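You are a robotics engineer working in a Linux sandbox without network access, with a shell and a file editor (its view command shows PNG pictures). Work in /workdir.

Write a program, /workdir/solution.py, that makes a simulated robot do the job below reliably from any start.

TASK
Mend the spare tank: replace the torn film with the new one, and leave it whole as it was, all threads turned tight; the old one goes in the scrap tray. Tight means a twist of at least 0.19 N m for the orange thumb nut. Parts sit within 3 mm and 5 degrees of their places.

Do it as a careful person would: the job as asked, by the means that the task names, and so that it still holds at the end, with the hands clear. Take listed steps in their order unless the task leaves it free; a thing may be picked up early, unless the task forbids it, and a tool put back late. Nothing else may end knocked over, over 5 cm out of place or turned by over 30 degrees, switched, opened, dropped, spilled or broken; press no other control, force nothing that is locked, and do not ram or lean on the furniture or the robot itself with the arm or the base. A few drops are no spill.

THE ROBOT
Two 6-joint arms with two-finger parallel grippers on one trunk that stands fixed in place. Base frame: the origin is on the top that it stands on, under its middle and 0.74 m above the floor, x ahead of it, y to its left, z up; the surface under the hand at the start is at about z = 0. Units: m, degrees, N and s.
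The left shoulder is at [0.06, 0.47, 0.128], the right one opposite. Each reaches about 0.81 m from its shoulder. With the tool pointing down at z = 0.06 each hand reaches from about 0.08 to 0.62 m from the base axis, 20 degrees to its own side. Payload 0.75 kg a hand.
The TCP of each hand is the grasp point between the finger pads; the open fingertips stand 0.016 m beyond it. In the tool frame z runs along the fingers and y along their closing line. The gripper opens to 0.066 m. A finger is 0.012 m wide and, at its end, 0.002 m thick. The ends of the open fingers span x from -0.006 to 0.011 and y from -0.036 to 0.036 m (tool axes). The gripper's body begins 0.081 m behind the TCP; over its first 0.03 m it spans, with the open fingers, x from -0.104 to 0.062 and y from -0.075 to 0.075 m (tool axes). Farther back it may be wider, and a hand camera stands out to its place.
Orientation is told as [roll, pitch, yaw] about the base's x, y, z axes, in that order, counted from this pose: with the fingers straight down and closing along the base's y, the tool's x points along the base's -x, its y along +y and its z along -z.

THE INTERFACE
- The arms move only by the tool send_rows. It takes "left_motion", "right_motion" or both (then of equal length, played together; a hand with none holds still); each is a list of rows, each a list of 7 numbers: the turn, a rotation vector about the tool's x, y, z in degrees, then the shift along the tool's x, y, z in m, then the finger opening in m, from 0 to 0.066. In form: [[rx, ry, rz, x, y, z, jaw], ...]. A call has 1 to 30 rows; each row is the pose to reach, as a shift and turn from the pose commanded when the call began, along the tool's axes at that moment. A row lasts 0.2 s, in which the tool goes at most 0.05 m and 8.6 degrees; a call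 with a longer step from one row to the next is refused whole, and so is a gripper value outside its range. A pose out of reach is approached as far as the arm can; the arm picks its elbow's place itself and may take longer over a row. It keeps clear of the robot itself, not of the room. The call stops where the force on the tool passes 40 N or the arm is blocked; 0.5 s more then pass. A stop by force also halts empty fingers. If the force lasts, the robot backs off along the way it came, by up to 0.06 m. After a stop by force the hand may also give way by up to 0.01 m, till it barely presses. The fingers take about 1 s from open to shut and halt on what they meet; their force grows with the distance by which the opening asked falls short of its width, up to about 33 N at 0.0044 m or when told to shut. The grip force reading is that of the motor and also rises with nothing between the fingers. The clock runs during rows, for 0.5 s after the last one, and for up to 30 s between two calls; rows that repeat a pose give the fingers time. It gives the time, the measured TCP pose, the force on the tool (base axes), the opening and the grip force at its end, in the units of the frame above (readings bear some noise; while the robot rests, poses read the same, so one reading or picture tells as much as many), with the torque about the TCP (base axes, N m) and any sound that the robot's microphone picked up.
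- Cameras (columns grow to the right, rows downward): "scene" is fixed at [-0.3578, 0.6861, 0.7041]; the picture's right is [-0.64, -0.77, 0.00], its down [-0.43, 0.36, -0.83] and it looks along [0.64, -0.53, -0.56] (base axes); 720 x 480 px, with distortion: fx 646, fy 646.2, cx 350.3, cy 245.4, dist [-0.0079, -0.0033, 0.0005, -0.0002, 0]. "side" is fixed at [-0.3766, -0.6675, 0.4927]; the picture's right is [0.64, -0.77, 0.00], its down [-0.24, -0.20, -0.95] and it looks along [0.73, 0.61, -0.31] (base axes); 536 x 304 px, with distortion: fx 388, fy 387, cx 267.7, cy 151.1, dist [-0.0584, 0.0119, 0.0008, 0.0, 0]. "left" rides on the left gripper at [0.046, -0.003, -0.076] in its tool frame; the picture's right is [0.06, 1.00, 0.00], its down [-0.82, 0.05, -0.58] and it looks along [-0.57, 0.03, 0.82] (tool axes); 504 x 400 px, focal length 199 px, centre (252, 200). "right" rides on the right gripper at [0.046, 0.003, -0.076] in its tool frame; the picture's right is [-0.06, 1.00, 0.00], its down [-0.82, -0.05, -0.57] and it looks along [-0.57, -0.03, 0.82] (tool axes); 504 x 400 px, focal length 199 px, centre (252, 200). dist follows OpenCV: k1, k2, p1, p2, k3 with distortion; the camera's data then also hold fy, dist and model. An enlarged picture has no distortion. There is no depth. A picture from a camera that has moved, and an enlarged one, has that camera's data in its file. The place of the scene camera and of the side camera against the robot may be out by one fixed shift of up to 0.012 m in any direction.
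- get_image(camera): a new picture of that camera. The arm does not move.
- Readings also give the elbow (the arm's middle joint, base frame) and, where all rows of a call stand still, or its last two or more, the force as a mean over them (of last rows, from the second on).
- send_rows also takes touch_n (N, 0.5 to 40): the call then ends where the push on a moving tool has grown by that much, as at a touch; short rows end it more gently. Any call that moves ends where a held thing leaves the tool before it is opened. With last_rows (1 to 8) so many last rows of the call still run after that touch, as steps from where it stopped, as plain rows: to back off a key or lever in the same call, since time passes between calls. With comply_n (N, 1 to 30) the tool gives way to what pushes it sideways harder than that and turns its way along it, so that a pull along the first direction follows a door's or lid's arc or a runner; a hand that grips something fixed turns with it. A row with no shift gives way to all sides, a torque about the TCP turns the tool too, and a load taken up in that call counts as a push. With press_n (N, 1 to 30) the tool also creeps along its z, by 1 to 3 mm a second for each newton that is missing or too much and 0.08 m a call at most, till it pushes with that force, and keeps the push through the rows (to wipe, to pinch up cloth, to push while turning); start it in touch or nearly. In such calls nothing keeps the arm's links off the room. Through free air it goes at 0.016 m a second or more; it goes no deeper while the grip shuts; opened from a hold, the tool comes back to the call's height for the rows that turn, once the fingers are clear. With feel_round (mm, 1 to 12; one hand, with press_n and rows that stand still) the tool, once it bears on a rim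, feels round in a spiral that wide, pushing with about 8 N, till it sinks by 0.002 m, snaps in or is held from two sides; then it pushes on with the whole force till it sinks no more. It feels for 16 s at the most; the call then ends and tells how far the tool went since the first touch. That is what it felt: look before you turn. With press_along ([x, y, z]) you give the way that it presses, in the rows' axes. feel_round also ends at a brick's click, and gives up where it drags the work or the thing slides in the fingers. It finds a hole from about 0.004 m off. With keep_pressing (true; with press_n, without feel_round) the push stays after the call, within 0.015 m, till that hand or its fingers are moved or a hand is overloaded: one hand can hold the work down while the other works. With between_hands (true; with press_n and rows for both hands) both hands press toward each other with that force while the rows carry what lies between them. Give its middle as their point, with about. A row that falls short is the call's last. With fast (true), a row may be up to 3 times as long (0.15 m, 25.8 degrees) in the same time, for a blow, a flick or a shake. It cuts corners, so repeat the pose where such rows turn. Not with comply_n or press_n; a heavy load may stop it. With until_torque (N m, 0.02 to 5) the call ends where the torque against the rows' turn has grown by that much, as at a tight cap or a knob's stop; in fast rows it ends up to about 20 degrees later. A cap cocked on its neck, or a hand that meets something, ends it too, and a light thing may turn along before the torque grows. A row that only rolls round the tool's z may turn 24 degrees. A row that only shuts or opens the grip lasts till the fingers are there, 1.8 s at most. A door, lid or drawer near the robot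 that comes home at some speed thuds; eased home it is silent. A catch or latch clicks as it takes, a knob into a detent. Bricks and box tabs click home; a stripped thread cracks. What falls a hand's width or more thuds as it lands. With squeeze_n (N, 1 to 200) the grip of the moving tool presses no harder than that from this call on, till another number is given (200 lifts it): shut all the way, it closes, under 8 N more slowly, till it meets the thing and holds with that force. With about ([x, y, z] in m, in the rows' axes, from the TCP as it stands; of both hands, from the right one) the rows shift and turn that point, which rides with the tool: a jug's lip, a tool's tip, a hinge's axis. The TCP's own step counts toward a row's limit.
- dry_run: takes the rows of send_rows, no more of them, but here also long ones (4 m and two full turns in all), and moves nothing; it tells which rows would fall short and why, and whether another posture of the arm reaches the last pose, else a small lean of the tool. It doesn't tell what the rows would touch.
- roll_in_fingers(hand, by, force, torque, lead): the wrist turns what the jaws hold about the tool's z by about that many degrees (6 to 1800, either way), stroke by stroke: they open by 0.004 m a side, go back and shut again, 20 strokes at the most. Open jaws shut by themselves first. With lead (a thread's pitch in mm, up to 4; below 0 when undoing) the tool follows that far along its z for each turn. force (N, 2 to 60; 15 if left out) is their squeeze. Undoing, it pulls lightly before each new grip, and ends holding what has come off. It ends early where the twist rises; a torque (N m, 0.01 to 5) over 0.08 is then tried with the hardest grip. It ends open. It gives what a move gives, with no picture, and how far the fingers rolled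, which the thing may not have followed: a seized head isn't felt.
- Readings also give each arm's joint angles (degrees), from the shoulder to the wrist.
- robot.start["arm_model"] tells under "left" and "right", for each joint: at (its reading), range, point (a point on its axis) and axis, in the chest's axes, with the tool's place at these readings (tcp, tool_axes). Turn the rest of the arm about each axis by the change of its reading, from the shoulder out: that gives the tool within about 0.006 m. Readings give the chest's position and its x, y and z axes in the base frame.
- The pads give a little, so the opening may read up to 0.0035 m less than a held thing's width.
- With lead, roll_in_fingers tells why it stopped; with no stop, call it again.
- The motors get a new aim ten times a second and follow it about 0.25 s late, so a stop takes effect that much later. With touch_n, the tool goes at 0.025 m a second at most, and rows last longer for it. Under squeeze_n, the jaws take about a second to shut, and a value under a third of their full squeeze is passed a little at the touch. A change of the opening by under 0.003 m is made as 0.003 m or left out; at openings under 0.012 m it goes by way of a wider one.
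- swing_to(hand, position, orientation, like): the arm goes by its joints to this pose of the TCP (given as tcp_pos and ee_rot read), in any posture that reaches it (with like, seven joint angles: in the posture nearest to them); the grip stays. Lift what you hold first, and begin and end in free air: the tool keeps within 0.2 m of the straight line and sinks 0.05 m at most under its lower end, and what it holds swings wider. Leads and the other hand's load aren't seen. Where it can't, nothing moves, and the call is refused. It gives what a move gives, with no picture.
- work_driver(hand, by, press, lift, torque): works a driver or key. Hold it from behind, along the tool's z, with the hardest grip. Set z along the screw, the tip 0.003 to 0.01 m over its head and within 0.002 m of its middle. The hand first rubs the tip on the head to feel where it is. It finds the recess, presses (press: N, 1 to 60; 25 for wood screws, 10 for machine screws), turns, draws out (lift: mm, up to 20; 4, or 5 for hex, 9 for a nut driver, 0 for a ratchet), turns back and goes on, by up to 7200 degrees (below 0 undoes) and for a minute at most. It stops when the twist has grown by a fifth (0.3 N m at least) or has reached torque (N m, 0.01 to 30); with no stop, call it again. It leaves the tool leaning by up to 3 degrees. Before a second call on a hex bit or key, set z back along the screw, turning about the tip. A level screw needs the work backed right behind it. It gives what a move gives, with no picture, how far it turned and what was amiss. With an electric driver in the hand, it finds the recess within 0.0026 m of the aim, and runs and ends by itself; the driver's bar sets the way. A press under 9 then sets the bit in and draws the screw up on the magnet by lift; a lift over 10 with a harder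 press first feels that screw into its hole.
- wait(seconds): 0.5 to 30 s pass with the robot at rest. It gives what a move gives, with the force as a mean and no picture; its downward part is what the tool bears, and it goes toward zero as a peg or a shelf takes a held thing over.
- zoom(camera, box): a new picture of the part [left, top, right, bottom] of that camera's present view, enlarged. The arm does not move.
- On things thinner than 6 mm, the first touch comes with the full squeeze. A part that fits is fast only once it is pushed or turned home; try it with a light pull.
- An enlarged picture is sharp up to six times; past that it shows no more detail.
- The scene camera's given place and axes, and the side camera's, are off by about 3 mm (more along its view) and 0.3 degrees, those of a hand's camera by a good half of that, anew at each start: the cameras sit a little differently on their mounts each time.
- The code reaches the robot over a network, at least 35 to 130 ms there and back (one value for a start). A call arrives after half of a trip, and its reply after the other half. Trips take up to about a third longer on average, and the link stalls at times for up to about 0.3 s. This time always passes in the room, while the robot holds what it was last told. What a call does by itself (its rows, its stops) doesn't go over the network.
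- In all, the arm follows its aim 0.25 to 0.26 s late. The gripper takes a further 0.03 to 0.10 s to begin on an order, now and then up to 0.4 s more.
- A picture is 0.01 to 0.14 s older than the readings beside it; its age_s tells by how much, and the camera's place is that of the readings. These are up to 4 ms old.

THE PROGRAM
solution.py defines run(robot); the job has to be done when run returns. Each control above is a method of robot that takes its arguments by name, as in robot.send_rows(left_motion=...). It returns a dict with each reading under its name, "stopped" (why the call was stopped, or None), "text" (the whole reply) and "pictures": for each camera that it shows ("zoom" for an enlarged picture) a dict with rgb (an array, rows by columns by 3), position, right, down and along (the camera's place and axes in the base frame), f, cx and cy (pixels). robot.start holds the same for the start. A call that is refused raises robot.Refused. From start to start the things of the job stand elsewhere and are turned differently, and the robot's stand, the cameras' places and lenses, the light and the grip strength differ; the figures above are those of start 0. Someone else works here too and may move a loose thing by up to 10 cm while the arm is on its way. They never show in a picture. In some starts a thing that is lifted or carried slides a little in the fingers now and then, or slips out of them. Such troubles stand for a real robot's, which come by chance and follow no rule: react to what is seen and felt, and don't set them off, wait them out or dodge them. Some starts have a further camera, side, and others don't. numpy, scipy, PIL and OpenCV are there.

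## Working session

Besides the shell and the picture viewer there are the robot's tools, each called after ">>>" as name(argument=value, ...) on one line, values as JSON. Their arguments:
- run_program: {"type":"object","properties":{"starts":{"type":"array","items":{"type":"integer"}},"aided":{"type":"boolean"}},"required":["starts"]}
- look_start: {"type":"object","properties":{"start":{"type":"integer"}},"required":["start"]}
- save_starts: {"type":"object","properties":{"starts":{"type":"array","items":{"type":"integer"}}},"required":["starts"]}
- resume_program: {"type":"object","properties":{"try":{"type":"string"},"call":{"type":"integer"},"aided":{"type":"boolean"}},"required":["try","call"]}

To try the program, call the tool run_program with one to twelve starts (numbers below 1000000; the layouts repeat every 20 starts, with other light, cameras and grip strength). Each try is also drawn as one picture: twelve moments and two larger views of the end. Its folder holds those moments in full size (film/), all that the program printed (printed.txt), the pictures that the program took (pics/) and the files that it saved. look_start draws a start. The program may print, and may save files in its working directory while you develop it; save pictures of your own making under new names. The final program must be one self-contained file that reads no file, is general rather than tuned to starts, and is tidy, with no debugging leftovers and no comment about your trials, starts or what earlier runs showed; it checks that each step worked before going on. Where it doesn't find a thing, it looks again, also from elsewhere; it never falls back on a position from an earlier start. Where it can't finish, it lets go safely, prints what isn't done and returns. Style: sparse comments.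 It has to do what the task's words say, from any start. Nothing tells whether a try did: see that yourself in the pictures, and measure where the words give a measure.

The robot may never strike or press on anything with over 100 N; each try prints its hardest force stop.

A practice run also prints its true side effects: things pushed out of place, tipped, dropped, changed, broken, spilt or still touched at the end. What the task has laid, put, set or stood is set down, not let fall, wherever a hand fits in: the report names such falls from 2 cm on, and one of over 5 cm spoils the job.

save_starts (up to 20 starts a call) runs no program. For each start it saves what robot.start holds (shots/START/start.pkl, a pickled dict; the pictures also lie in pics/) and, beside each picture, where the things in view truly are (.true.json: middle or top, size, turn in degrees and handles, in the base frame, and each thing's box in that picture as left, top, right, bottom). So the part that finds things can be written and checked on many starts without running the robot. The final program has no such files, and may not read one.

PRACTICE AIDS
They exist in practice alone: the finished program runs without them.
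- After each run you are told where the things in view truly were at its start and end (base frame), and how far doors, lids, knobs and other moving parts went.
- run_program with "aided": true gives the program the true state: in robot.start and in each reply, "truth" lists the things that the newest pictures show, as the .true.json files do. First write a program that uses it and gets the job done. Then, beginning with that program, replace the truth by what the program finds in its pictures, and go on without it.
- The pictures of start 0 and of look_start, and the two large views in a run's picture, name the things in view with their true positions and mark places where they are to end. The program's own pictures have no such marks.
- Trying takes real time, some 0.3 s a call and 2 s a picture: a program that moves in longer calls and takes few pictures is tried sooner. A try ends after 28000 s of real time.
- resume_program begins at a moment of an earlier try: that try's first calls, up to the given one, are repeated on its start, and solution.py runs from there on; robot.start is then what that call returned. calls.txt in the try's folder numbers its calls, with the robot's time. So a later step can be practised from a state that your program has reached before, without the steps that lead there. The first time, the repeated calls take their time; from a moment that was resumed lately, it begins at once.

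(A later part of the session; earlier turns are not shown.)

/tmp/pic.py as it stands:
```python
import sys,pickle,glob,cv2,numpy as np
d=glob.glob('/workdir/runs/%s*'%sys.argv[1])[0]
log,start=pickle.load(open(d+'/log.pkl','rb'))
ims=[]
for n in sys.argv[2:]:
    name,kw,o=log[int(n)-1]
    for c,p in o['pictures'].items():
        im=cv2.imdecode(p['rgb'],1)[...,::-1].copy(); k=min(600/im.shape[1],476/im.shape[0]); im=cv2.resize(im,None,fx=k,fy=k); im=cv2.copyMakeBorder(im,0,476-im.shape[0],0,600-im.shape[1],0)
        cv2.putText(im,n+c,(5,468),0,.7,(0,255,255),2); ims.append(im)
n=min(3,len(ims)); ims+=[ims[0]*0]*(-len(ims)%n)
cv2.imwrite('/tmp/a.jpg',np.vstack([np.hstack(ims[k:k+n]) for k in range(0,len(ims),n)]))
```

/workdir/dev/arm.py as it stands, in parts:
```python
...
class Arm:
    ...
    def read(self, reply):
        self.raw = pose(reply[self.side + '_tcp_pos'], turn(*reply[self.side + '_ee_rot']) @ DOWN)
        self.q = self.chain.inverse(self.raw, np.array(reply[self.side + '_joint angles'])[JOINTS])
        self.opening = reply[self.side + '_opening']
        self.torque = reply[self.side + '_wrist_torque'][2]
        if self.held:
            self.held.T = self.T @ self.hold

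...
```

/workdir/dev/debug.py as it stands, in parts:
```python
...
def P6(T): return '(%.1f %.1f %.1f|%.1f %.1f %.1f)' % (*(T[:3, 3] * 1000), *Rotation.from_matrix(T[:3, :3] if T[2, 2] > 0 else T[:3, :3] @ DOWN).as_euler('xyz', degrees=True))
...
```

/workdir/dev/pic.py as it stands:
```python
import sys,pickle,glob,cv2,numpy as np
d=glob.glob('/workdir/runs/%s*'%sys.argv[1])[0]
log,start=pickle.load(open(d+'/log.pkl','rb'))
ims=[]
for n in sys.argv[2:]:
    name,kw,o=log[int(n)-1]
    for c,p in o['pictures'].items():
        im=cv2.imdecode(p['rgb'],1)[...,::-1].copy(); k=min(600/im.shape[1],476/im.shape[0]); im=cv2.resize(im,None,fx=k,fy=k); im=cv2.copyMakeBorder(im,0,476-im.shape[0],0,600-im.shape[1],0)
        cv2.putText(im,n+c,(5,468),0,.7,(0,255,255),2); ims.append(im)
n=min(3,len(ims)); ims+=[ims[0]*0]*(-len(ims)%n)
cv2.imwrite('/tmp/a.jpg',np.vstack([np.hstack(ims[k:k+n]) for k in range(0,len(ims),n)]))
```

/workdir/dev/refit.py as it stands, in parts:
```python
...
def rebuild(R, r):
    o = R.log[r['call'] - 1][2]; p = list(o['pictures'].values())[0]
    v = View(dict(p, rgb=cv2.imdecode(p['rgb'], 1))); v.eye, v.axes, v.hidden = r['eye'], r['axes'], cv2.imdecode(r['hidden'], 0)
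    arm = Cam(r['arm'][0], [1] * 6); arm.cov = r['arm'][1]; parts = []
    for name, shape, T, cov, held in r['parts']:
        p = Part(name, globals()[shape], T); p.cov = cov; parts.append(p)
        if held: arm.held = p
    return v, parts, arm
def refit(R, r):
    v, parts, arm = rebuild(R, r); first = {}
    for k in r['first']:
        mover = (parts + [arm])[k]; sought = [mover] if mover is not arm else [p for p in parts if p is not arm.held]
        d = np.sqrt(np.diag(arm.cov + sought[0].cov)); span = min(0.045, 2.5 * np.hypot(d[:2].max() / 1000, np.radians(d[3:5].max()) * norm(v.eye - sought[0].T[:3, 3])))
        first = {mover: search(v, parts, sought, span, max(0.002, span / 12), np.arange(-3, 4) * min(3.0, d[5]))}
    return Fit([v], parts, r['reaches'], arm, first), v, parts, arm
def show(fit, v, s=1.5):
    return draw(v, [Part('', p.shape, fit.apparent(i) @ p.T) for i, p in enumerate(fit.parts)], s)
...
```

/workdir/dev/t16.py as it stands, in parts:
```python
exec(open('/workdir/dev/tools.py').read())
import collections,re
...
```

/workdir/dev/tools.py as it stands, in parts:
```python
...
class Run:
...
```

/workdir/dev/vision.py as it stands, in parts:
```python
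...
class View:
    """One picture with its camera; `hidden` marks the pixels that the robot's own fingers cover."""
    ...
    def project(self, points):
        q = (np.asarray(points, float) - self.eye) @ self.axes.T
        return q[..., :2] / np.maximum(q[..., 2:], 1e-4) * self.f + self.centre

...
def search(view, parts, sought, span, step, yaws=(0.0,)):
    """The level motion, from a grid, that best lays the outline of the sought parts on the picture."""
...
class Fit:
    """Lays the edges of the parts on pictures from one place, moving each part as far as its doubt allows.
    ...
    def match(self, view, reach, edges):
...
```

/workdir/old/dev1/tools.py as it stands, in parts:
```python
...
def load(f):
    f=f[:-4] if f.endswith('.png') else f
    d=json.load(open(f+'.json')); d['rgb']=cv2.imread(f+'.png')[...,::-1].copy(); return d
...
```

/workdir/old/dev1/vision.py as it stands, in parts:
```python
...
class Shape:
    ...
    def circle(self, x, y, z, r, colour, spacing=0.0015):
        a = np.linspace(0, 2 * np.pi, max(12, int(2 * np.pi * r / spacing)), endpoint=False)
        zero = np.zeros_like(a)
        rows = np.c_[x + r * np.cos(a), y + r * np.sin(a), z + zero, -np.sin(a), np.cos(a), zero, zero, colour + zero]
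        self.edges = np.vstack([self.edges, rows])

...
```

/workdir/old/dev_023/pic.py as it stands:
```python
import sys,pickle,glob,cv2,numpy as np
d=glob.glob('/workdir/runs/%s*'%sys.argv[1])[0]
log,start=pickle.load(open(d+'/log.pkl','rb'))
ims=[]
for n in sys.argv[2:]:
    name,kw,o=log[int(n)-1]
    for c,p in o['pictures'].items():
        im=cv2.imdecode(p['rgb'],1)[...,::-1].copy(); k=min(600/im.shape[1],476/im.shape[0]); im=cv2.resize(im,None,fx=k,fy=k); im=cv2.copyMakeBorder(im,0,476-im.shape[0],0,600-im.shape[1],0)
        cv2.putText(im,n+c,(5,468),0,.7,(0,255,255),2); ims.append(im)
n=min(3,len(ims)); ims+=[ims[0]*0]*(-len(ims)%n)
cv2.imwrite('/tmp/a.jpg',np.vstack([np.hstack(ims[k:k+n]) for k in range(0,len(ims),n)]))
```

View /tmp/a.jpg

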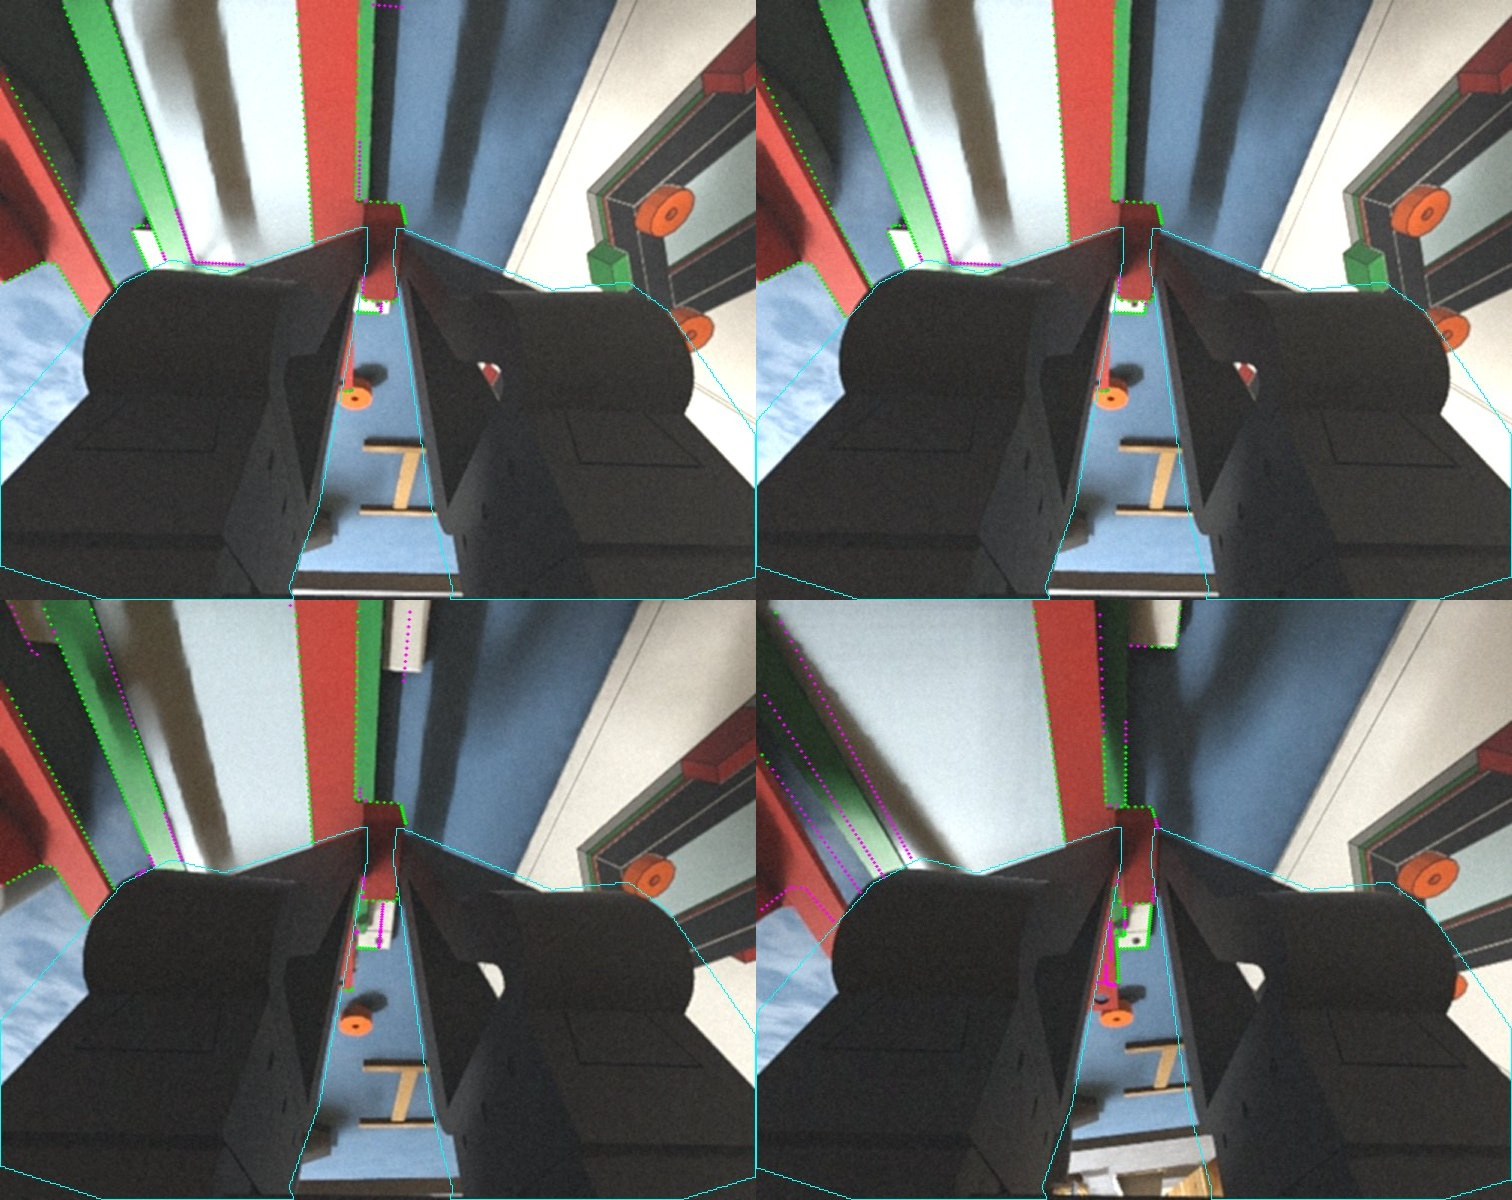

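```bash
cd /workdir; python3 dev/pic.py 029_start302 133 136 137 138 139; cat > dev/t25.py <<'EOF'
import re,glob,sys
for d in sorted(sum((glob.glob('/workdir/runs/%s_*'%r) for r in sys.argv[1:]),[])):
    try: lines=open(d+'/log.txt').read().split('\n')
    except OSError: continue
    cur=None; out=[]; n=0; tr=0; fmax=0
    for l in lines:
        m=re.match(r'\[(\d+) (\d+)s\] +(.*)',l)
        if not m: continue
        t=m[3]
        if t.startswith('CARRY'): cur=t.split()[1]; n=0; sp=0; fmax=0
        if t.startswith('OFFSET'): n+=1
        if t.startswith('send') and ' 24 ' in t[:12] and 'slip_on' in t: sp+=1
        f=re.search(r' F \[(\S+) (\S+) (\S+)\]',t)
        if f: fmax=max(fmax,sum(float(v)**2 for v in f.groups())**.5)
        if t.startswith('SEATED') or t.startswith('TROUBLE') and n: out.append('%s %d%s%s%s'%(cur[:3],n,'s'*sp,'!'*t.startswith('TROUBLE'),' F%d'%fmax if fmax>15 else '')); n=0
    print(d[-12:],' | '.join(out))
EOF
python3 dev/t25.py 020 024 029
```

```text
/020_start80 new 7 | gas 3 | rim 4 | nut 5 | nut 3 | nut 4 | nut 6
/020_start81 new 7 | gas 5 | rim 3 | nut 17ss | nut 7 | nut 3 | nut 5
/020_start82 new 4 | gas 4 | rim 4s | nut 11s | nut 7 | nut 5 | nut 6
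/020_start83 new 4 | gas 3 | rim 3 | nut 6 | nut 19sss | nut 16ss | nut 5
/020_start84 new 17ss | gas 4 | rim 6 | nut 4 | nut 7 | nut 4 | nut 7
/020_start85 new 4 | gas 4 | rim 3 | nut 5 | nut 7 | nut 7 | nut 4
/020_start86 new 5 | gas 4 | rim 3 | nut 7 | nut 7 | nut 12s | nut 3
/020_start87 new 3 | gas 3 | rim 7 | nut 5 | nut 6s | nut 6 | nut 4
/020_start88 new 3 | gas 5 | rim 6 | nut 7s | nut 6 | nut 3 | nut 3
/020_start89 new 4 | gas 7 | rim 3 | nut 4 | nut 5s | nut 4 | nut 4
/020_start90 new 11ss | gas 6 | rim 5s | nut 9s | nut 4 | nut 4 | nut 11s
/020_start91 new 5 | gas 4 | rim 3 | nut 4 | nut 3 | nut 7 | nut 4
024_start112 new 3 | gas 5 | rim 5 | nut 5 | nut 4 | nut 5 | nut 7
024_start113 new 4 | gas 4 | rim 4 | nut 3 | nut 7 | nut 5 | nut 3
024_start114 new 3 | gas 6s | rim 4 | nut 4 | nut 7 | nut 7 | nut 6
024_start115 new 5s | gas 5 | rim 7 | nut 7 | nut 3 | nut 3 | nut 7s
024_start116 new 4 | gas 7 | rim 3 | nut 5 | nut 3 | nut 4 | nut 4
024_start117 new 4 | gas 4 | rim 3 | nut 4 | nut 6 | nut 3 | nut 4
024_start118 new 7 | gas 3 | rim 3 | nut 7 | nut 6 | nut 7 | nut 8s
024_start119 new 7 | gas 3 | rim 4 | nut 3 | nut 4s | nut 7 | nut 5
024_start120 new 7 | gas 3 | rim 3 | nut 5 | nut 5 | nut 3 | nut 3
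024_start121 new 5 | gas 3 | rim 4 | nut 3 | nut 7 | nut 3 | nut 7
024_start122 new 6 | gas 3 | rim 4 | nut 6 | nut 7 | nut 3 | nut 3
024_start123 new 7 | gas 7 | rim 4 | nut 6 | nut 3 | nut 7 | nut 6
029_start208 new 3 | gas 6 | rim 4 | nut 4 | nut 3 | nut 2 | nut 4
029_start209 new 4s | gas 7s | rim 2 | nut 6 | nut 6 | nut 2 | nut 3
029_start300 new 2 | gas 3 | rim 6s | nut 4 | nut 6 | nut 6 | nut 3
029_start301 new 4 | gas 2 | rim 6 | nut 6 | nut 6 | nut 5 | nut 4
029_start302 
029_start303 new 2 | gas 8s | rim 6 | nut 4 | nut 6 | nut 6 | nut 3
029_start316 new 5 | gas 4 | rim 4 | nut 3 | nut 6 | nut 5 | nut 3
029_start317 new 8s | gas 5s | rim 3 | nut 3 | nut 3 | nut 6 | nut 3
029_start318 new 3 | gas 4 | rim 2 | nut 6 | nut 3 | nut 5 | nut 4
029_start319 new 3 | gas 3 | rim 3 | nut 3 | nut 4s | nut 2 | nut 3
29_start5324 new 2 | gas 10ss! F35 | gas 3 | rim 5 | nut 3 | nut 2 | nut 4 | nut 2
29_start7326 new 6 | gas 4 | rim 3 | nut 2 | nut 3 | nut 3 | nut 2
```

View /tmp/a.jpg

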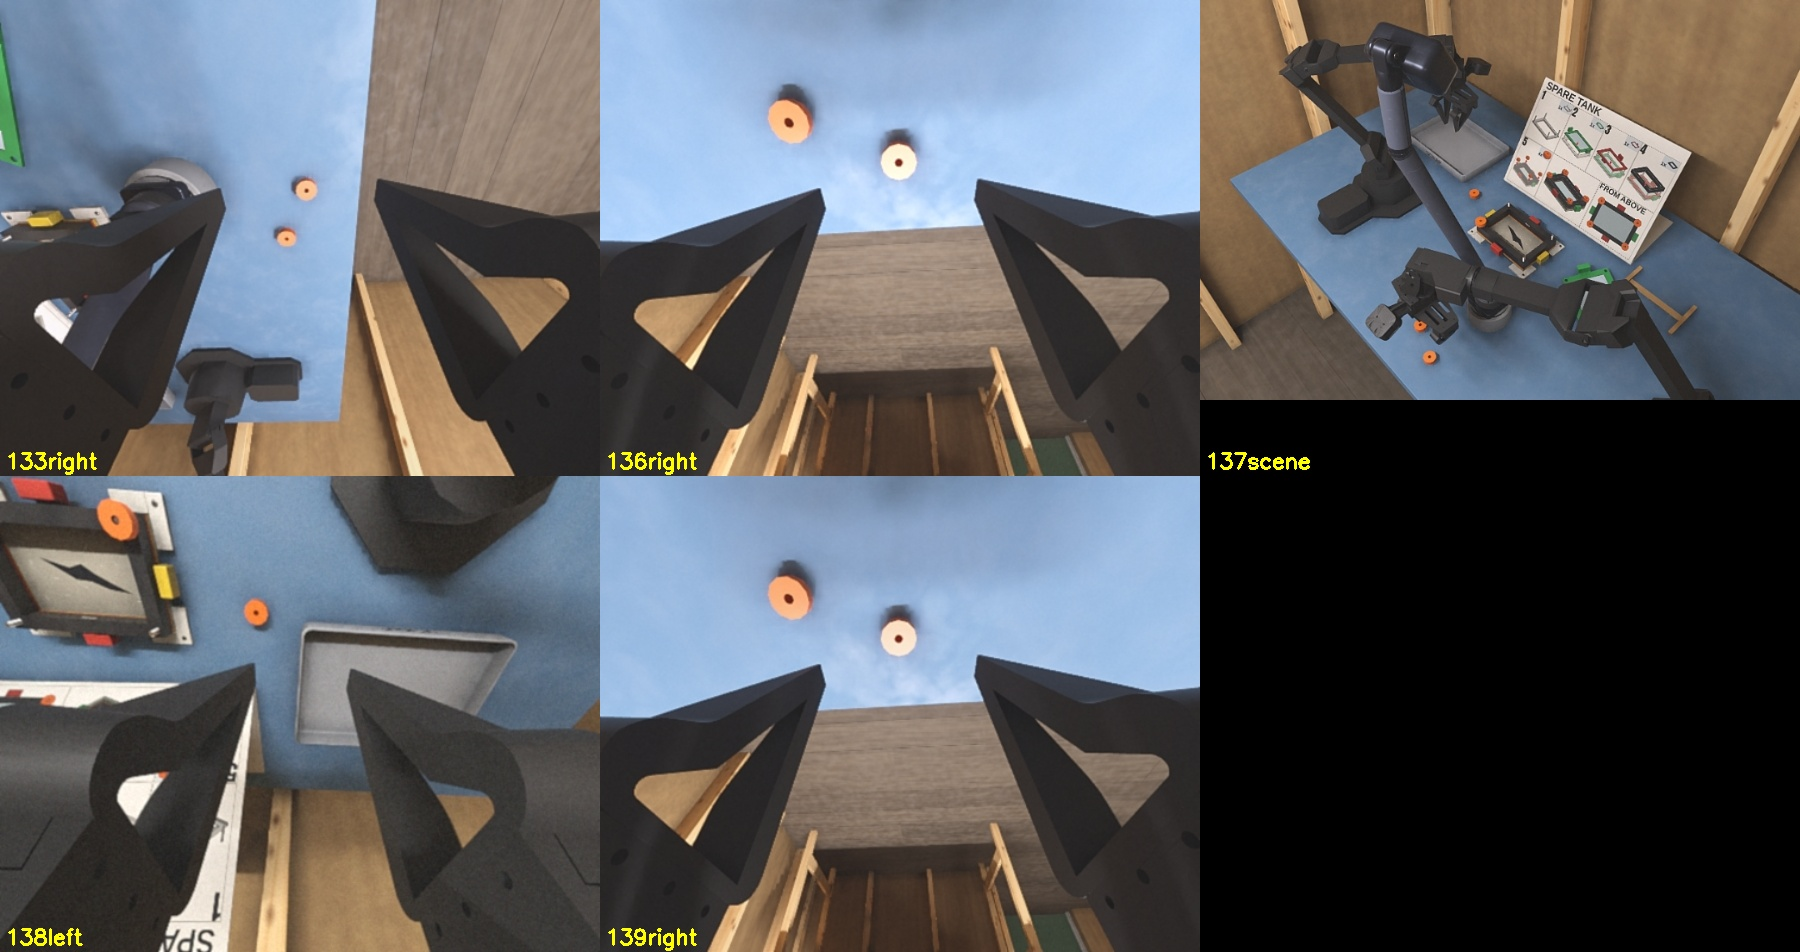

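```bash
cd /workdir; python3 - <<'EOF'
import pickle,cv2,numpy as np
log,start=pickle.load(open('runs/029_start302/log.pkl','rb'))
for n,pts in ((136,[(245,128),(255,143),(240,136),(155,95),(165,110),(250,170),(200,140)]),(133,[(253,157),(244,203),(25,270)])):
    im=cv2.imdecode(log[n-1][2]['pictures']['right']['rgb'],1)
    print(n,[(p,im[p[1]-1:p[1]+2,p[0]-1:p[0]+2].mean((0,1)).round()) for p in pts])
EOF
cat dev/tools.py | head -60; cat dev/exp10.py; ls runs | sed 's/_.*//' | uniq -c | tr '\n' ' '; du -sh runs
```

```text
136 [((245, 128), array([255., 243., 214.])), ((255, 143), array([255., 252., 228.])), ((240, 136), array([255., 247., 221.])), ((155, 95), array([255., 189., 131.])), ((165, 110), array([255., 203., 150.])), ((250, 170), array([201., 226., 254.])), ((200, 140), array([188., 216., 252.]))]
133 [((253, 157), array([251., 196., 146.])), ((244, 203), array([248., 188., 138.])), ((25, 270), array([53., 48., 46.]))]
import json,sys,os,glob,pickle
sys.path.insert(0,'/workdir/dev')
for _f in('vision','parts','hand'): exec(open('/workdir/dev/%s.py'%_f).read())
from mont import mont
np.set_printoptions(precision=3,suppress=True,linewidth=170)
def P6(T): return '(%.1f %.1f %.1f | %.2f %.2f %.2f)' % (*(T[:3, 3] * 1000), *Rotation.from_matrix(T[:3, :3] if T[2, 2] > 0 else T[:3, :3] @ DOWN).as_euler('xyz', degrees=True))
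def draw(view,parts,s=2,edges=outline):
    im=cv2.resize(np.clip(view.rgb*1.2,0,255).astype(np.uint8)[...,::-1],None,fx=s,fy=s,interpolation=cv2.INTER_CUBIC)
    cs,_=cv2.findContours(cv2.resize(view.hidden,None,fx=s,fy=s,interpolation=cv2.INTER_NEAREST),cv2.RETR_LIST,cv2.CHAIN_APPROX_NONE)
    cv2.drawContours(im,cs,-1,(255,255,0),1)
    if not parts: return im
    P,N,a,b,o=edges(view,[(p.shape,p.T) for p in parts])
    if len(P)==0: return im
    px=view.project(P); tol=max(1,.4e-3*view.f/np.median(view.depth(P))); seen,q=find_edges(view,P,N,a,b,round(2*tol))
    for p,e,qq in zip(px,seen,q):
        cv2.circle(im,tuple(((p+.5)*s*16-8).astype(int)),20,(0,255,0) if qq>.25 and norm(p-e)<tol else (255,0,255),-1,cv2.LINE_AA,4)
    return im
MOUNT={'right':pose([.046,.003,-.076],Rotation.from_matrix(np.array([[-.0595,.9982,0],[-.8165,-.0487,-.575],[-.574,-.034,.818]]).T).as_matrix()),
'left':pose([.046,-.003,-.076],Rotation.from_matrix(np.array([[.0595,.9982,0],[-.8165,.0487,-.575],[-.574,.034,.818]]).T).as_matrix())}
def tcp(o,side): return pose(o[side+'_tcp_pos'],turn(*o[side+'_ee_rot'])@DOWN)
def hview(pic,T,mount,opening=None):
    v=View(pic); C=T@mount; v.eye=C[:3,3]; v.axes=C[:3,:3].T
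    if opening is not None: hide_fingers(v,T,opening)
    return v
class Cam:
    held=None
    def __init__(s,T,doubt): s.T=T; s.cov=np.diag(np.square(doubt,dtype=float))
    def correct(s,M): s.T=M@s.T
def truths(i):
    T={}
    for f in glob.glob(f'/workdir/shots/{i}/pics/*.true.json'):
        d=json.load(open(f)); d=d if isinstance(d,list) else d.get('things',d)
        for t in d: T.setdefault(t['name'],t)
    return T
class Run:
    def __init__(s,name): s.log,s.start=pickle.load(open('/workdir/runs/%s/log.pkl'%name,'rb'))
    def view(s,n):
        name,kw,o=s.log[n-1]; p=list(o['pictures'].values())[0]; p=dict(p,rgb=cv2.imdecode(p['rgb'],1)); side=kw['camera']
        if side not in('left','right'): return View(p),None
        r=[e[2] for e in s.log[:n] if side+'_tcp_pos' in e[2]][-1]; T=tcp(r,side)
        return hview(p,T,MOUNT[side],r[side+'_opening']),T
def allviews():
    """(label, truths, {name: View})"""
    for i in range(20):
        s=pickle.load(open(f'/workdir/shots/{i}/start.pkl','rb'))
        yield i,truths(i),{c:View(p) for c,p in s['pictures'].items() if c in('scene','side')}
    for d in sorted(glob.glob('/workdir/runs/009_start*')):
        i=int(d.split('start')[1]); R=Run(d.split('/')[-1])
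        V={c:View(dict(p,rgb=cv2.imdecode(p['rgb'],1))) for c,p in R.start['pictures'].items() if c in('scene','side')}
        for n,(name,kw,o) in enumerate(R.log):
            if name=='get_image': V[kw['camera']+str(n+1)]=R.view(n+1)[0]
        yield i,truths(i%20),V
STUDS=np.array([[sx*.0485,sy*.0755,0] for sx,sy in CORNERS])


# nut drop drill
_set_down = Hands.set_down
_drill = dict(left=0, rng=None)
def _dropping(self, arm, base, goal):
    rng = _drill['rng']
    if _drill['left'] and inspect.stack(0)[1].function == 'carry':
        _drill['left'] -= 1
        for _ in range(200):
            p = self.stops.T[:3, 3] + (rng.uniform(-0.13, 0.1), arm.sign * rng.uniform(0, 0.22), 0)
            lean = rng.choice([0, 0, 40, 55]) * rng.choice([-1, 1])
            T = down(p[0], p[1], rng.uniform(0.09, 0.13), tool_yaw(arm.T) + rng.uniform(-40, 40)) @ pose(rotation=turn(y=lean))
            if self.room.ease(arm, [T]) > 0.03 and apply(T, BODY)[:, 2].min() > 0.07: break
        self.travel(arm, T)
        L('DROP', P6(T))
        arm.grip(0.04); arm.grip(0.0)
        if abs(lean) > 0:
            part, arm.held = arm.held, None
            arm.move(down(*T[:3, 3], tool_yaw(T))); arm.held = part; arm.read(dict(zip([arm.side + k for k in ('_tcp_pos', '_ee_rot', '_joint angles', '_opening', '_wrist_torque')], [_LOG[-1][2][arm.side + k] for k in ('_tcp_pos', '_ee_rot', '_joint angles', '_opening', '_wrist_torque')])))
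        self.check(arm, None)
    return _set_down(self, arm, base, goal)
Hands.set_down = _dropping
def _steps(self):
    _drill['rng'] = rng = np.random.default_rng(int(abs(self.arms[0].raw[0, 3]) * 1e6))
    k = int(rng.integers(4)); nut = self.nuts[k]
    def off():
        _drill['left'] = 4
        self.bring(nut, self.table, None, self.set_down, [self.nearest(self.plate.T @ flat(*STUDS[k]))])
    def on():
        self.bring(nut, self.plate, flat(*STUDS[k][:2], NUT_FREE), self.screw_on, [self.nearest(self.plate.T @ flat(*STUDS[k]))])
    return [('prepare', self.prepare), ('off', off), ('on', on), ('clear', self.clear)]
Job.steps = _steps
     12 018      12 020       8 021      12 022      11 023      12 024      12 025       2 026      12 029 9.5G	runs
```

```bash
cd /workdir; cat > dev/t26.py <<'EOF'
exec(open('/workdir/dev/refit.py').read().split("if __name__")[0])
run='029_start5324'; R=Run(run)
rs=[r for r in pickle.load(open('/workdir/runs/%s/fits.pkl'%run,'rb')) if r['call']==372]
r=rs[1]; v,parts,arm=rebuild(R,r)
fit=Fit([v],parts,r['reaches'],arm,{(parts+[arm])[k]:M for k,M in r['first'].items()})
print([(p.name,m,e,P6(p.T)) for p,m,e in zip(parts,fit.matched,fit.expected)])
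im=show(fit,v,5)
raw=cv2.resize(v.rgb.astype(np.uint8)[...,::-1],None,fx=5,fy=5,interpolation=cv2.INTER_CUBIC)
cv2.imwrite('/tmp/a.jpg',np.hstack([im[:1000,100:900],raw[:1000,100:900]]))
print(v.rgb[100,70:115].astype(int).tolist())
EOF
python3 dev/t26.py
```

```text
[('stops', np.float64(30.0), np.float64(33.0), '(137.0 4.9 0.0 | -0.00 -0.00 0.00)'), ('plate', np.float64(0.0), np.float64(0.0), '(137.3 5.7 -0.0 | 0.00 0.00 0.09)'), ('new film', np.float64(51.0), np.float64(120.0), '(137.0 6.4 8.0 | -0.00 -0.00 0.30)'), ('gasket', np.float64(141.0), np.float64(147.0), '(137.2 -20.7 60.2 | 0.09 -0.08 0.10)')]
[[89, 107, 128], [91, 110, 131], [90, 110, 129], [91, 110, 127], [92, 113, 130], [94, 113, 135], [94, 114, 136], [92, 112, 131], [94, 115, 134], [92, 116, 131], [88, 121, 124], [90, 138, 118], [93, 154, 114], [95, 165, 110], [96, 168, 108], [96, 168, 110], [94, 167, 108], [94, 169, 108], [94, 169, 107], [95, 170, 109], [96, 168, 110], [94, 168, 109], [94, 170, 109], [93, 168, 106], [93, 171, 106], [94, 169, 108], [96, 170, 109], [97, 173, 112], [96, 172, 110], [96, 171, 108], [95, 167, 107], [98, 171, 109], [98, 165, 109], [85, 141, 97], [62, 97, 73], [97, 115, 108], [141, 152, 152], [170, 181, 183], [190, 206, 208], [199, 215, 220], [202, 218, 223], [201, 217, 221], [205, 219, 223], [207, 221, 227], [207, 221, 227]]
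```

View /tmp/a.jpg

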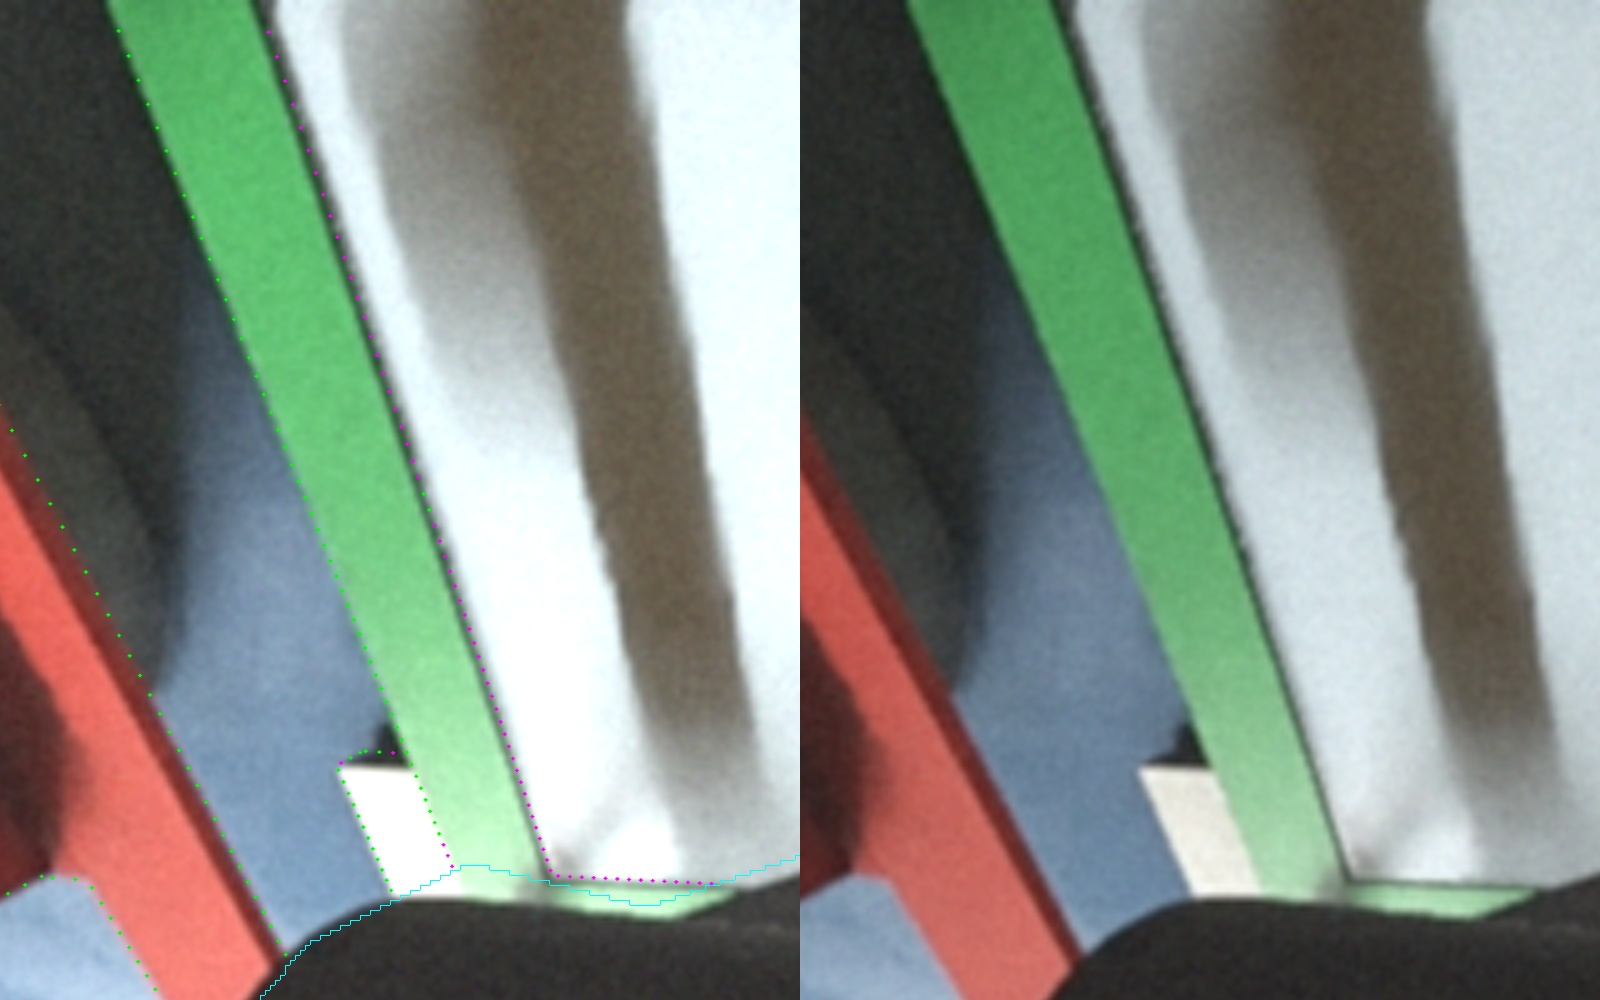

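```bash
cd /workdir; cat > dev/t27.py <<'EOF'
import re,glob,sys,collections
C=collections.Counter()
for d in sorted(sum((glob.glob('/workdir/runs/%s_*'%r) for r in sys.argv[1:]),[])):
    try: lines=open(d+'/log.txt').read().split('\n')
    except OSError: continue
    cur=None; seq=[]; z0=None
    for l in lines:
        m=re.match(r'\[(\d+) (\d+)s\] +(.*)',l)
        if not m: continue
        t=m[3]
        if t.startswith('CARRY'): cur=t.split()[1]
        if not t.startswith('send'): continue
        z=float(re.search(r'\[\S+ \S+ (\S+) ?\] \[',t)[1]); f=re.search(r' F \[(\S+) (\S+) (\S+)\]',t); F=sum(float(v)**2 for v in f.groups())**.5
        if 'slide<' in t: seq.append((round(z-z0,1),round(F),'STOP' in t))
        elif seq:
            C[cur,len(seq)]+=1
            if sum(abs(s[0])<1 for s in seq)>=2 or max(s[1] for s in seq)>12: print(d[-12:],m[1],cur,' '.join('%s/%d%s'%(a,b,'s'*c) for a,b,c in seq))
            seq=[]
        z0=z
print(sorted(C.items()))
EOF
python3 dev/t27.py 018 020 021 022 023 024 029
```

```text
/020_start83 193 rim 0.4/1s 0.4/7 3.2/8 2.9/10 3.4/10 5.3/13 7.0/9 7.3/8 7.3/6 5.4/6
29_start5324 451 gasket -4.0/1s -1.7/3s 0.0/10 -0.5/21 -0.5/26 -0.2/29 -0.6/31 -0.3/36 0.2/3s 0.0/11 -0.2/23 -0.1/27Traceback (most recent call last):
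  File "/workdir/dev/t27.py", line 20, in <module>
    print(sorted(C.items()))
          ~~~~~~^^^^^^^^^^^
TypeError: '<' not supported between instances of 'str' and 'NoneType'
```

```bash
cd /workdir; cat > dev/t28.py <<'EOF'
exec(open('/workdir/dev/tools.py').read())
s=pickle.load(open('/workdir/shots/302/start.pkl','rb'))
ims=[]
for c in ('scene','side'):
    v=View(s['pictures'][c]); im=cv2.resize(v.rgb.astype(np.uint8)[...,::-1],None,fx=2,fy=2)
    for x in np.arange(-.25,.2,.05):
        for y in np.r_[np.arange(.3,.66,.05),-np.arange(.3,.66,.05)]:
            p=(v.project((x,y,0))+.5)*2
            cv2.circle(im,tuple(p.astype(int)),2,(0,255,255),-1)
            if abs(abs(y)-.3)<.001 or abs(abs(y)-.65)<.001: cv2.putText(im,'%.2f,%.2f'%(x,y),tuple(p.astype(int)),0,.35,(0,0,255))
    ims.append(im)
cv2.imwrite('/tmp/a.jpg',np.hstack([ims[0][200:808,0:800],ims[1][:,272:]]))
EOF
python3 dev/t28.py
```

```text
(no output)
```

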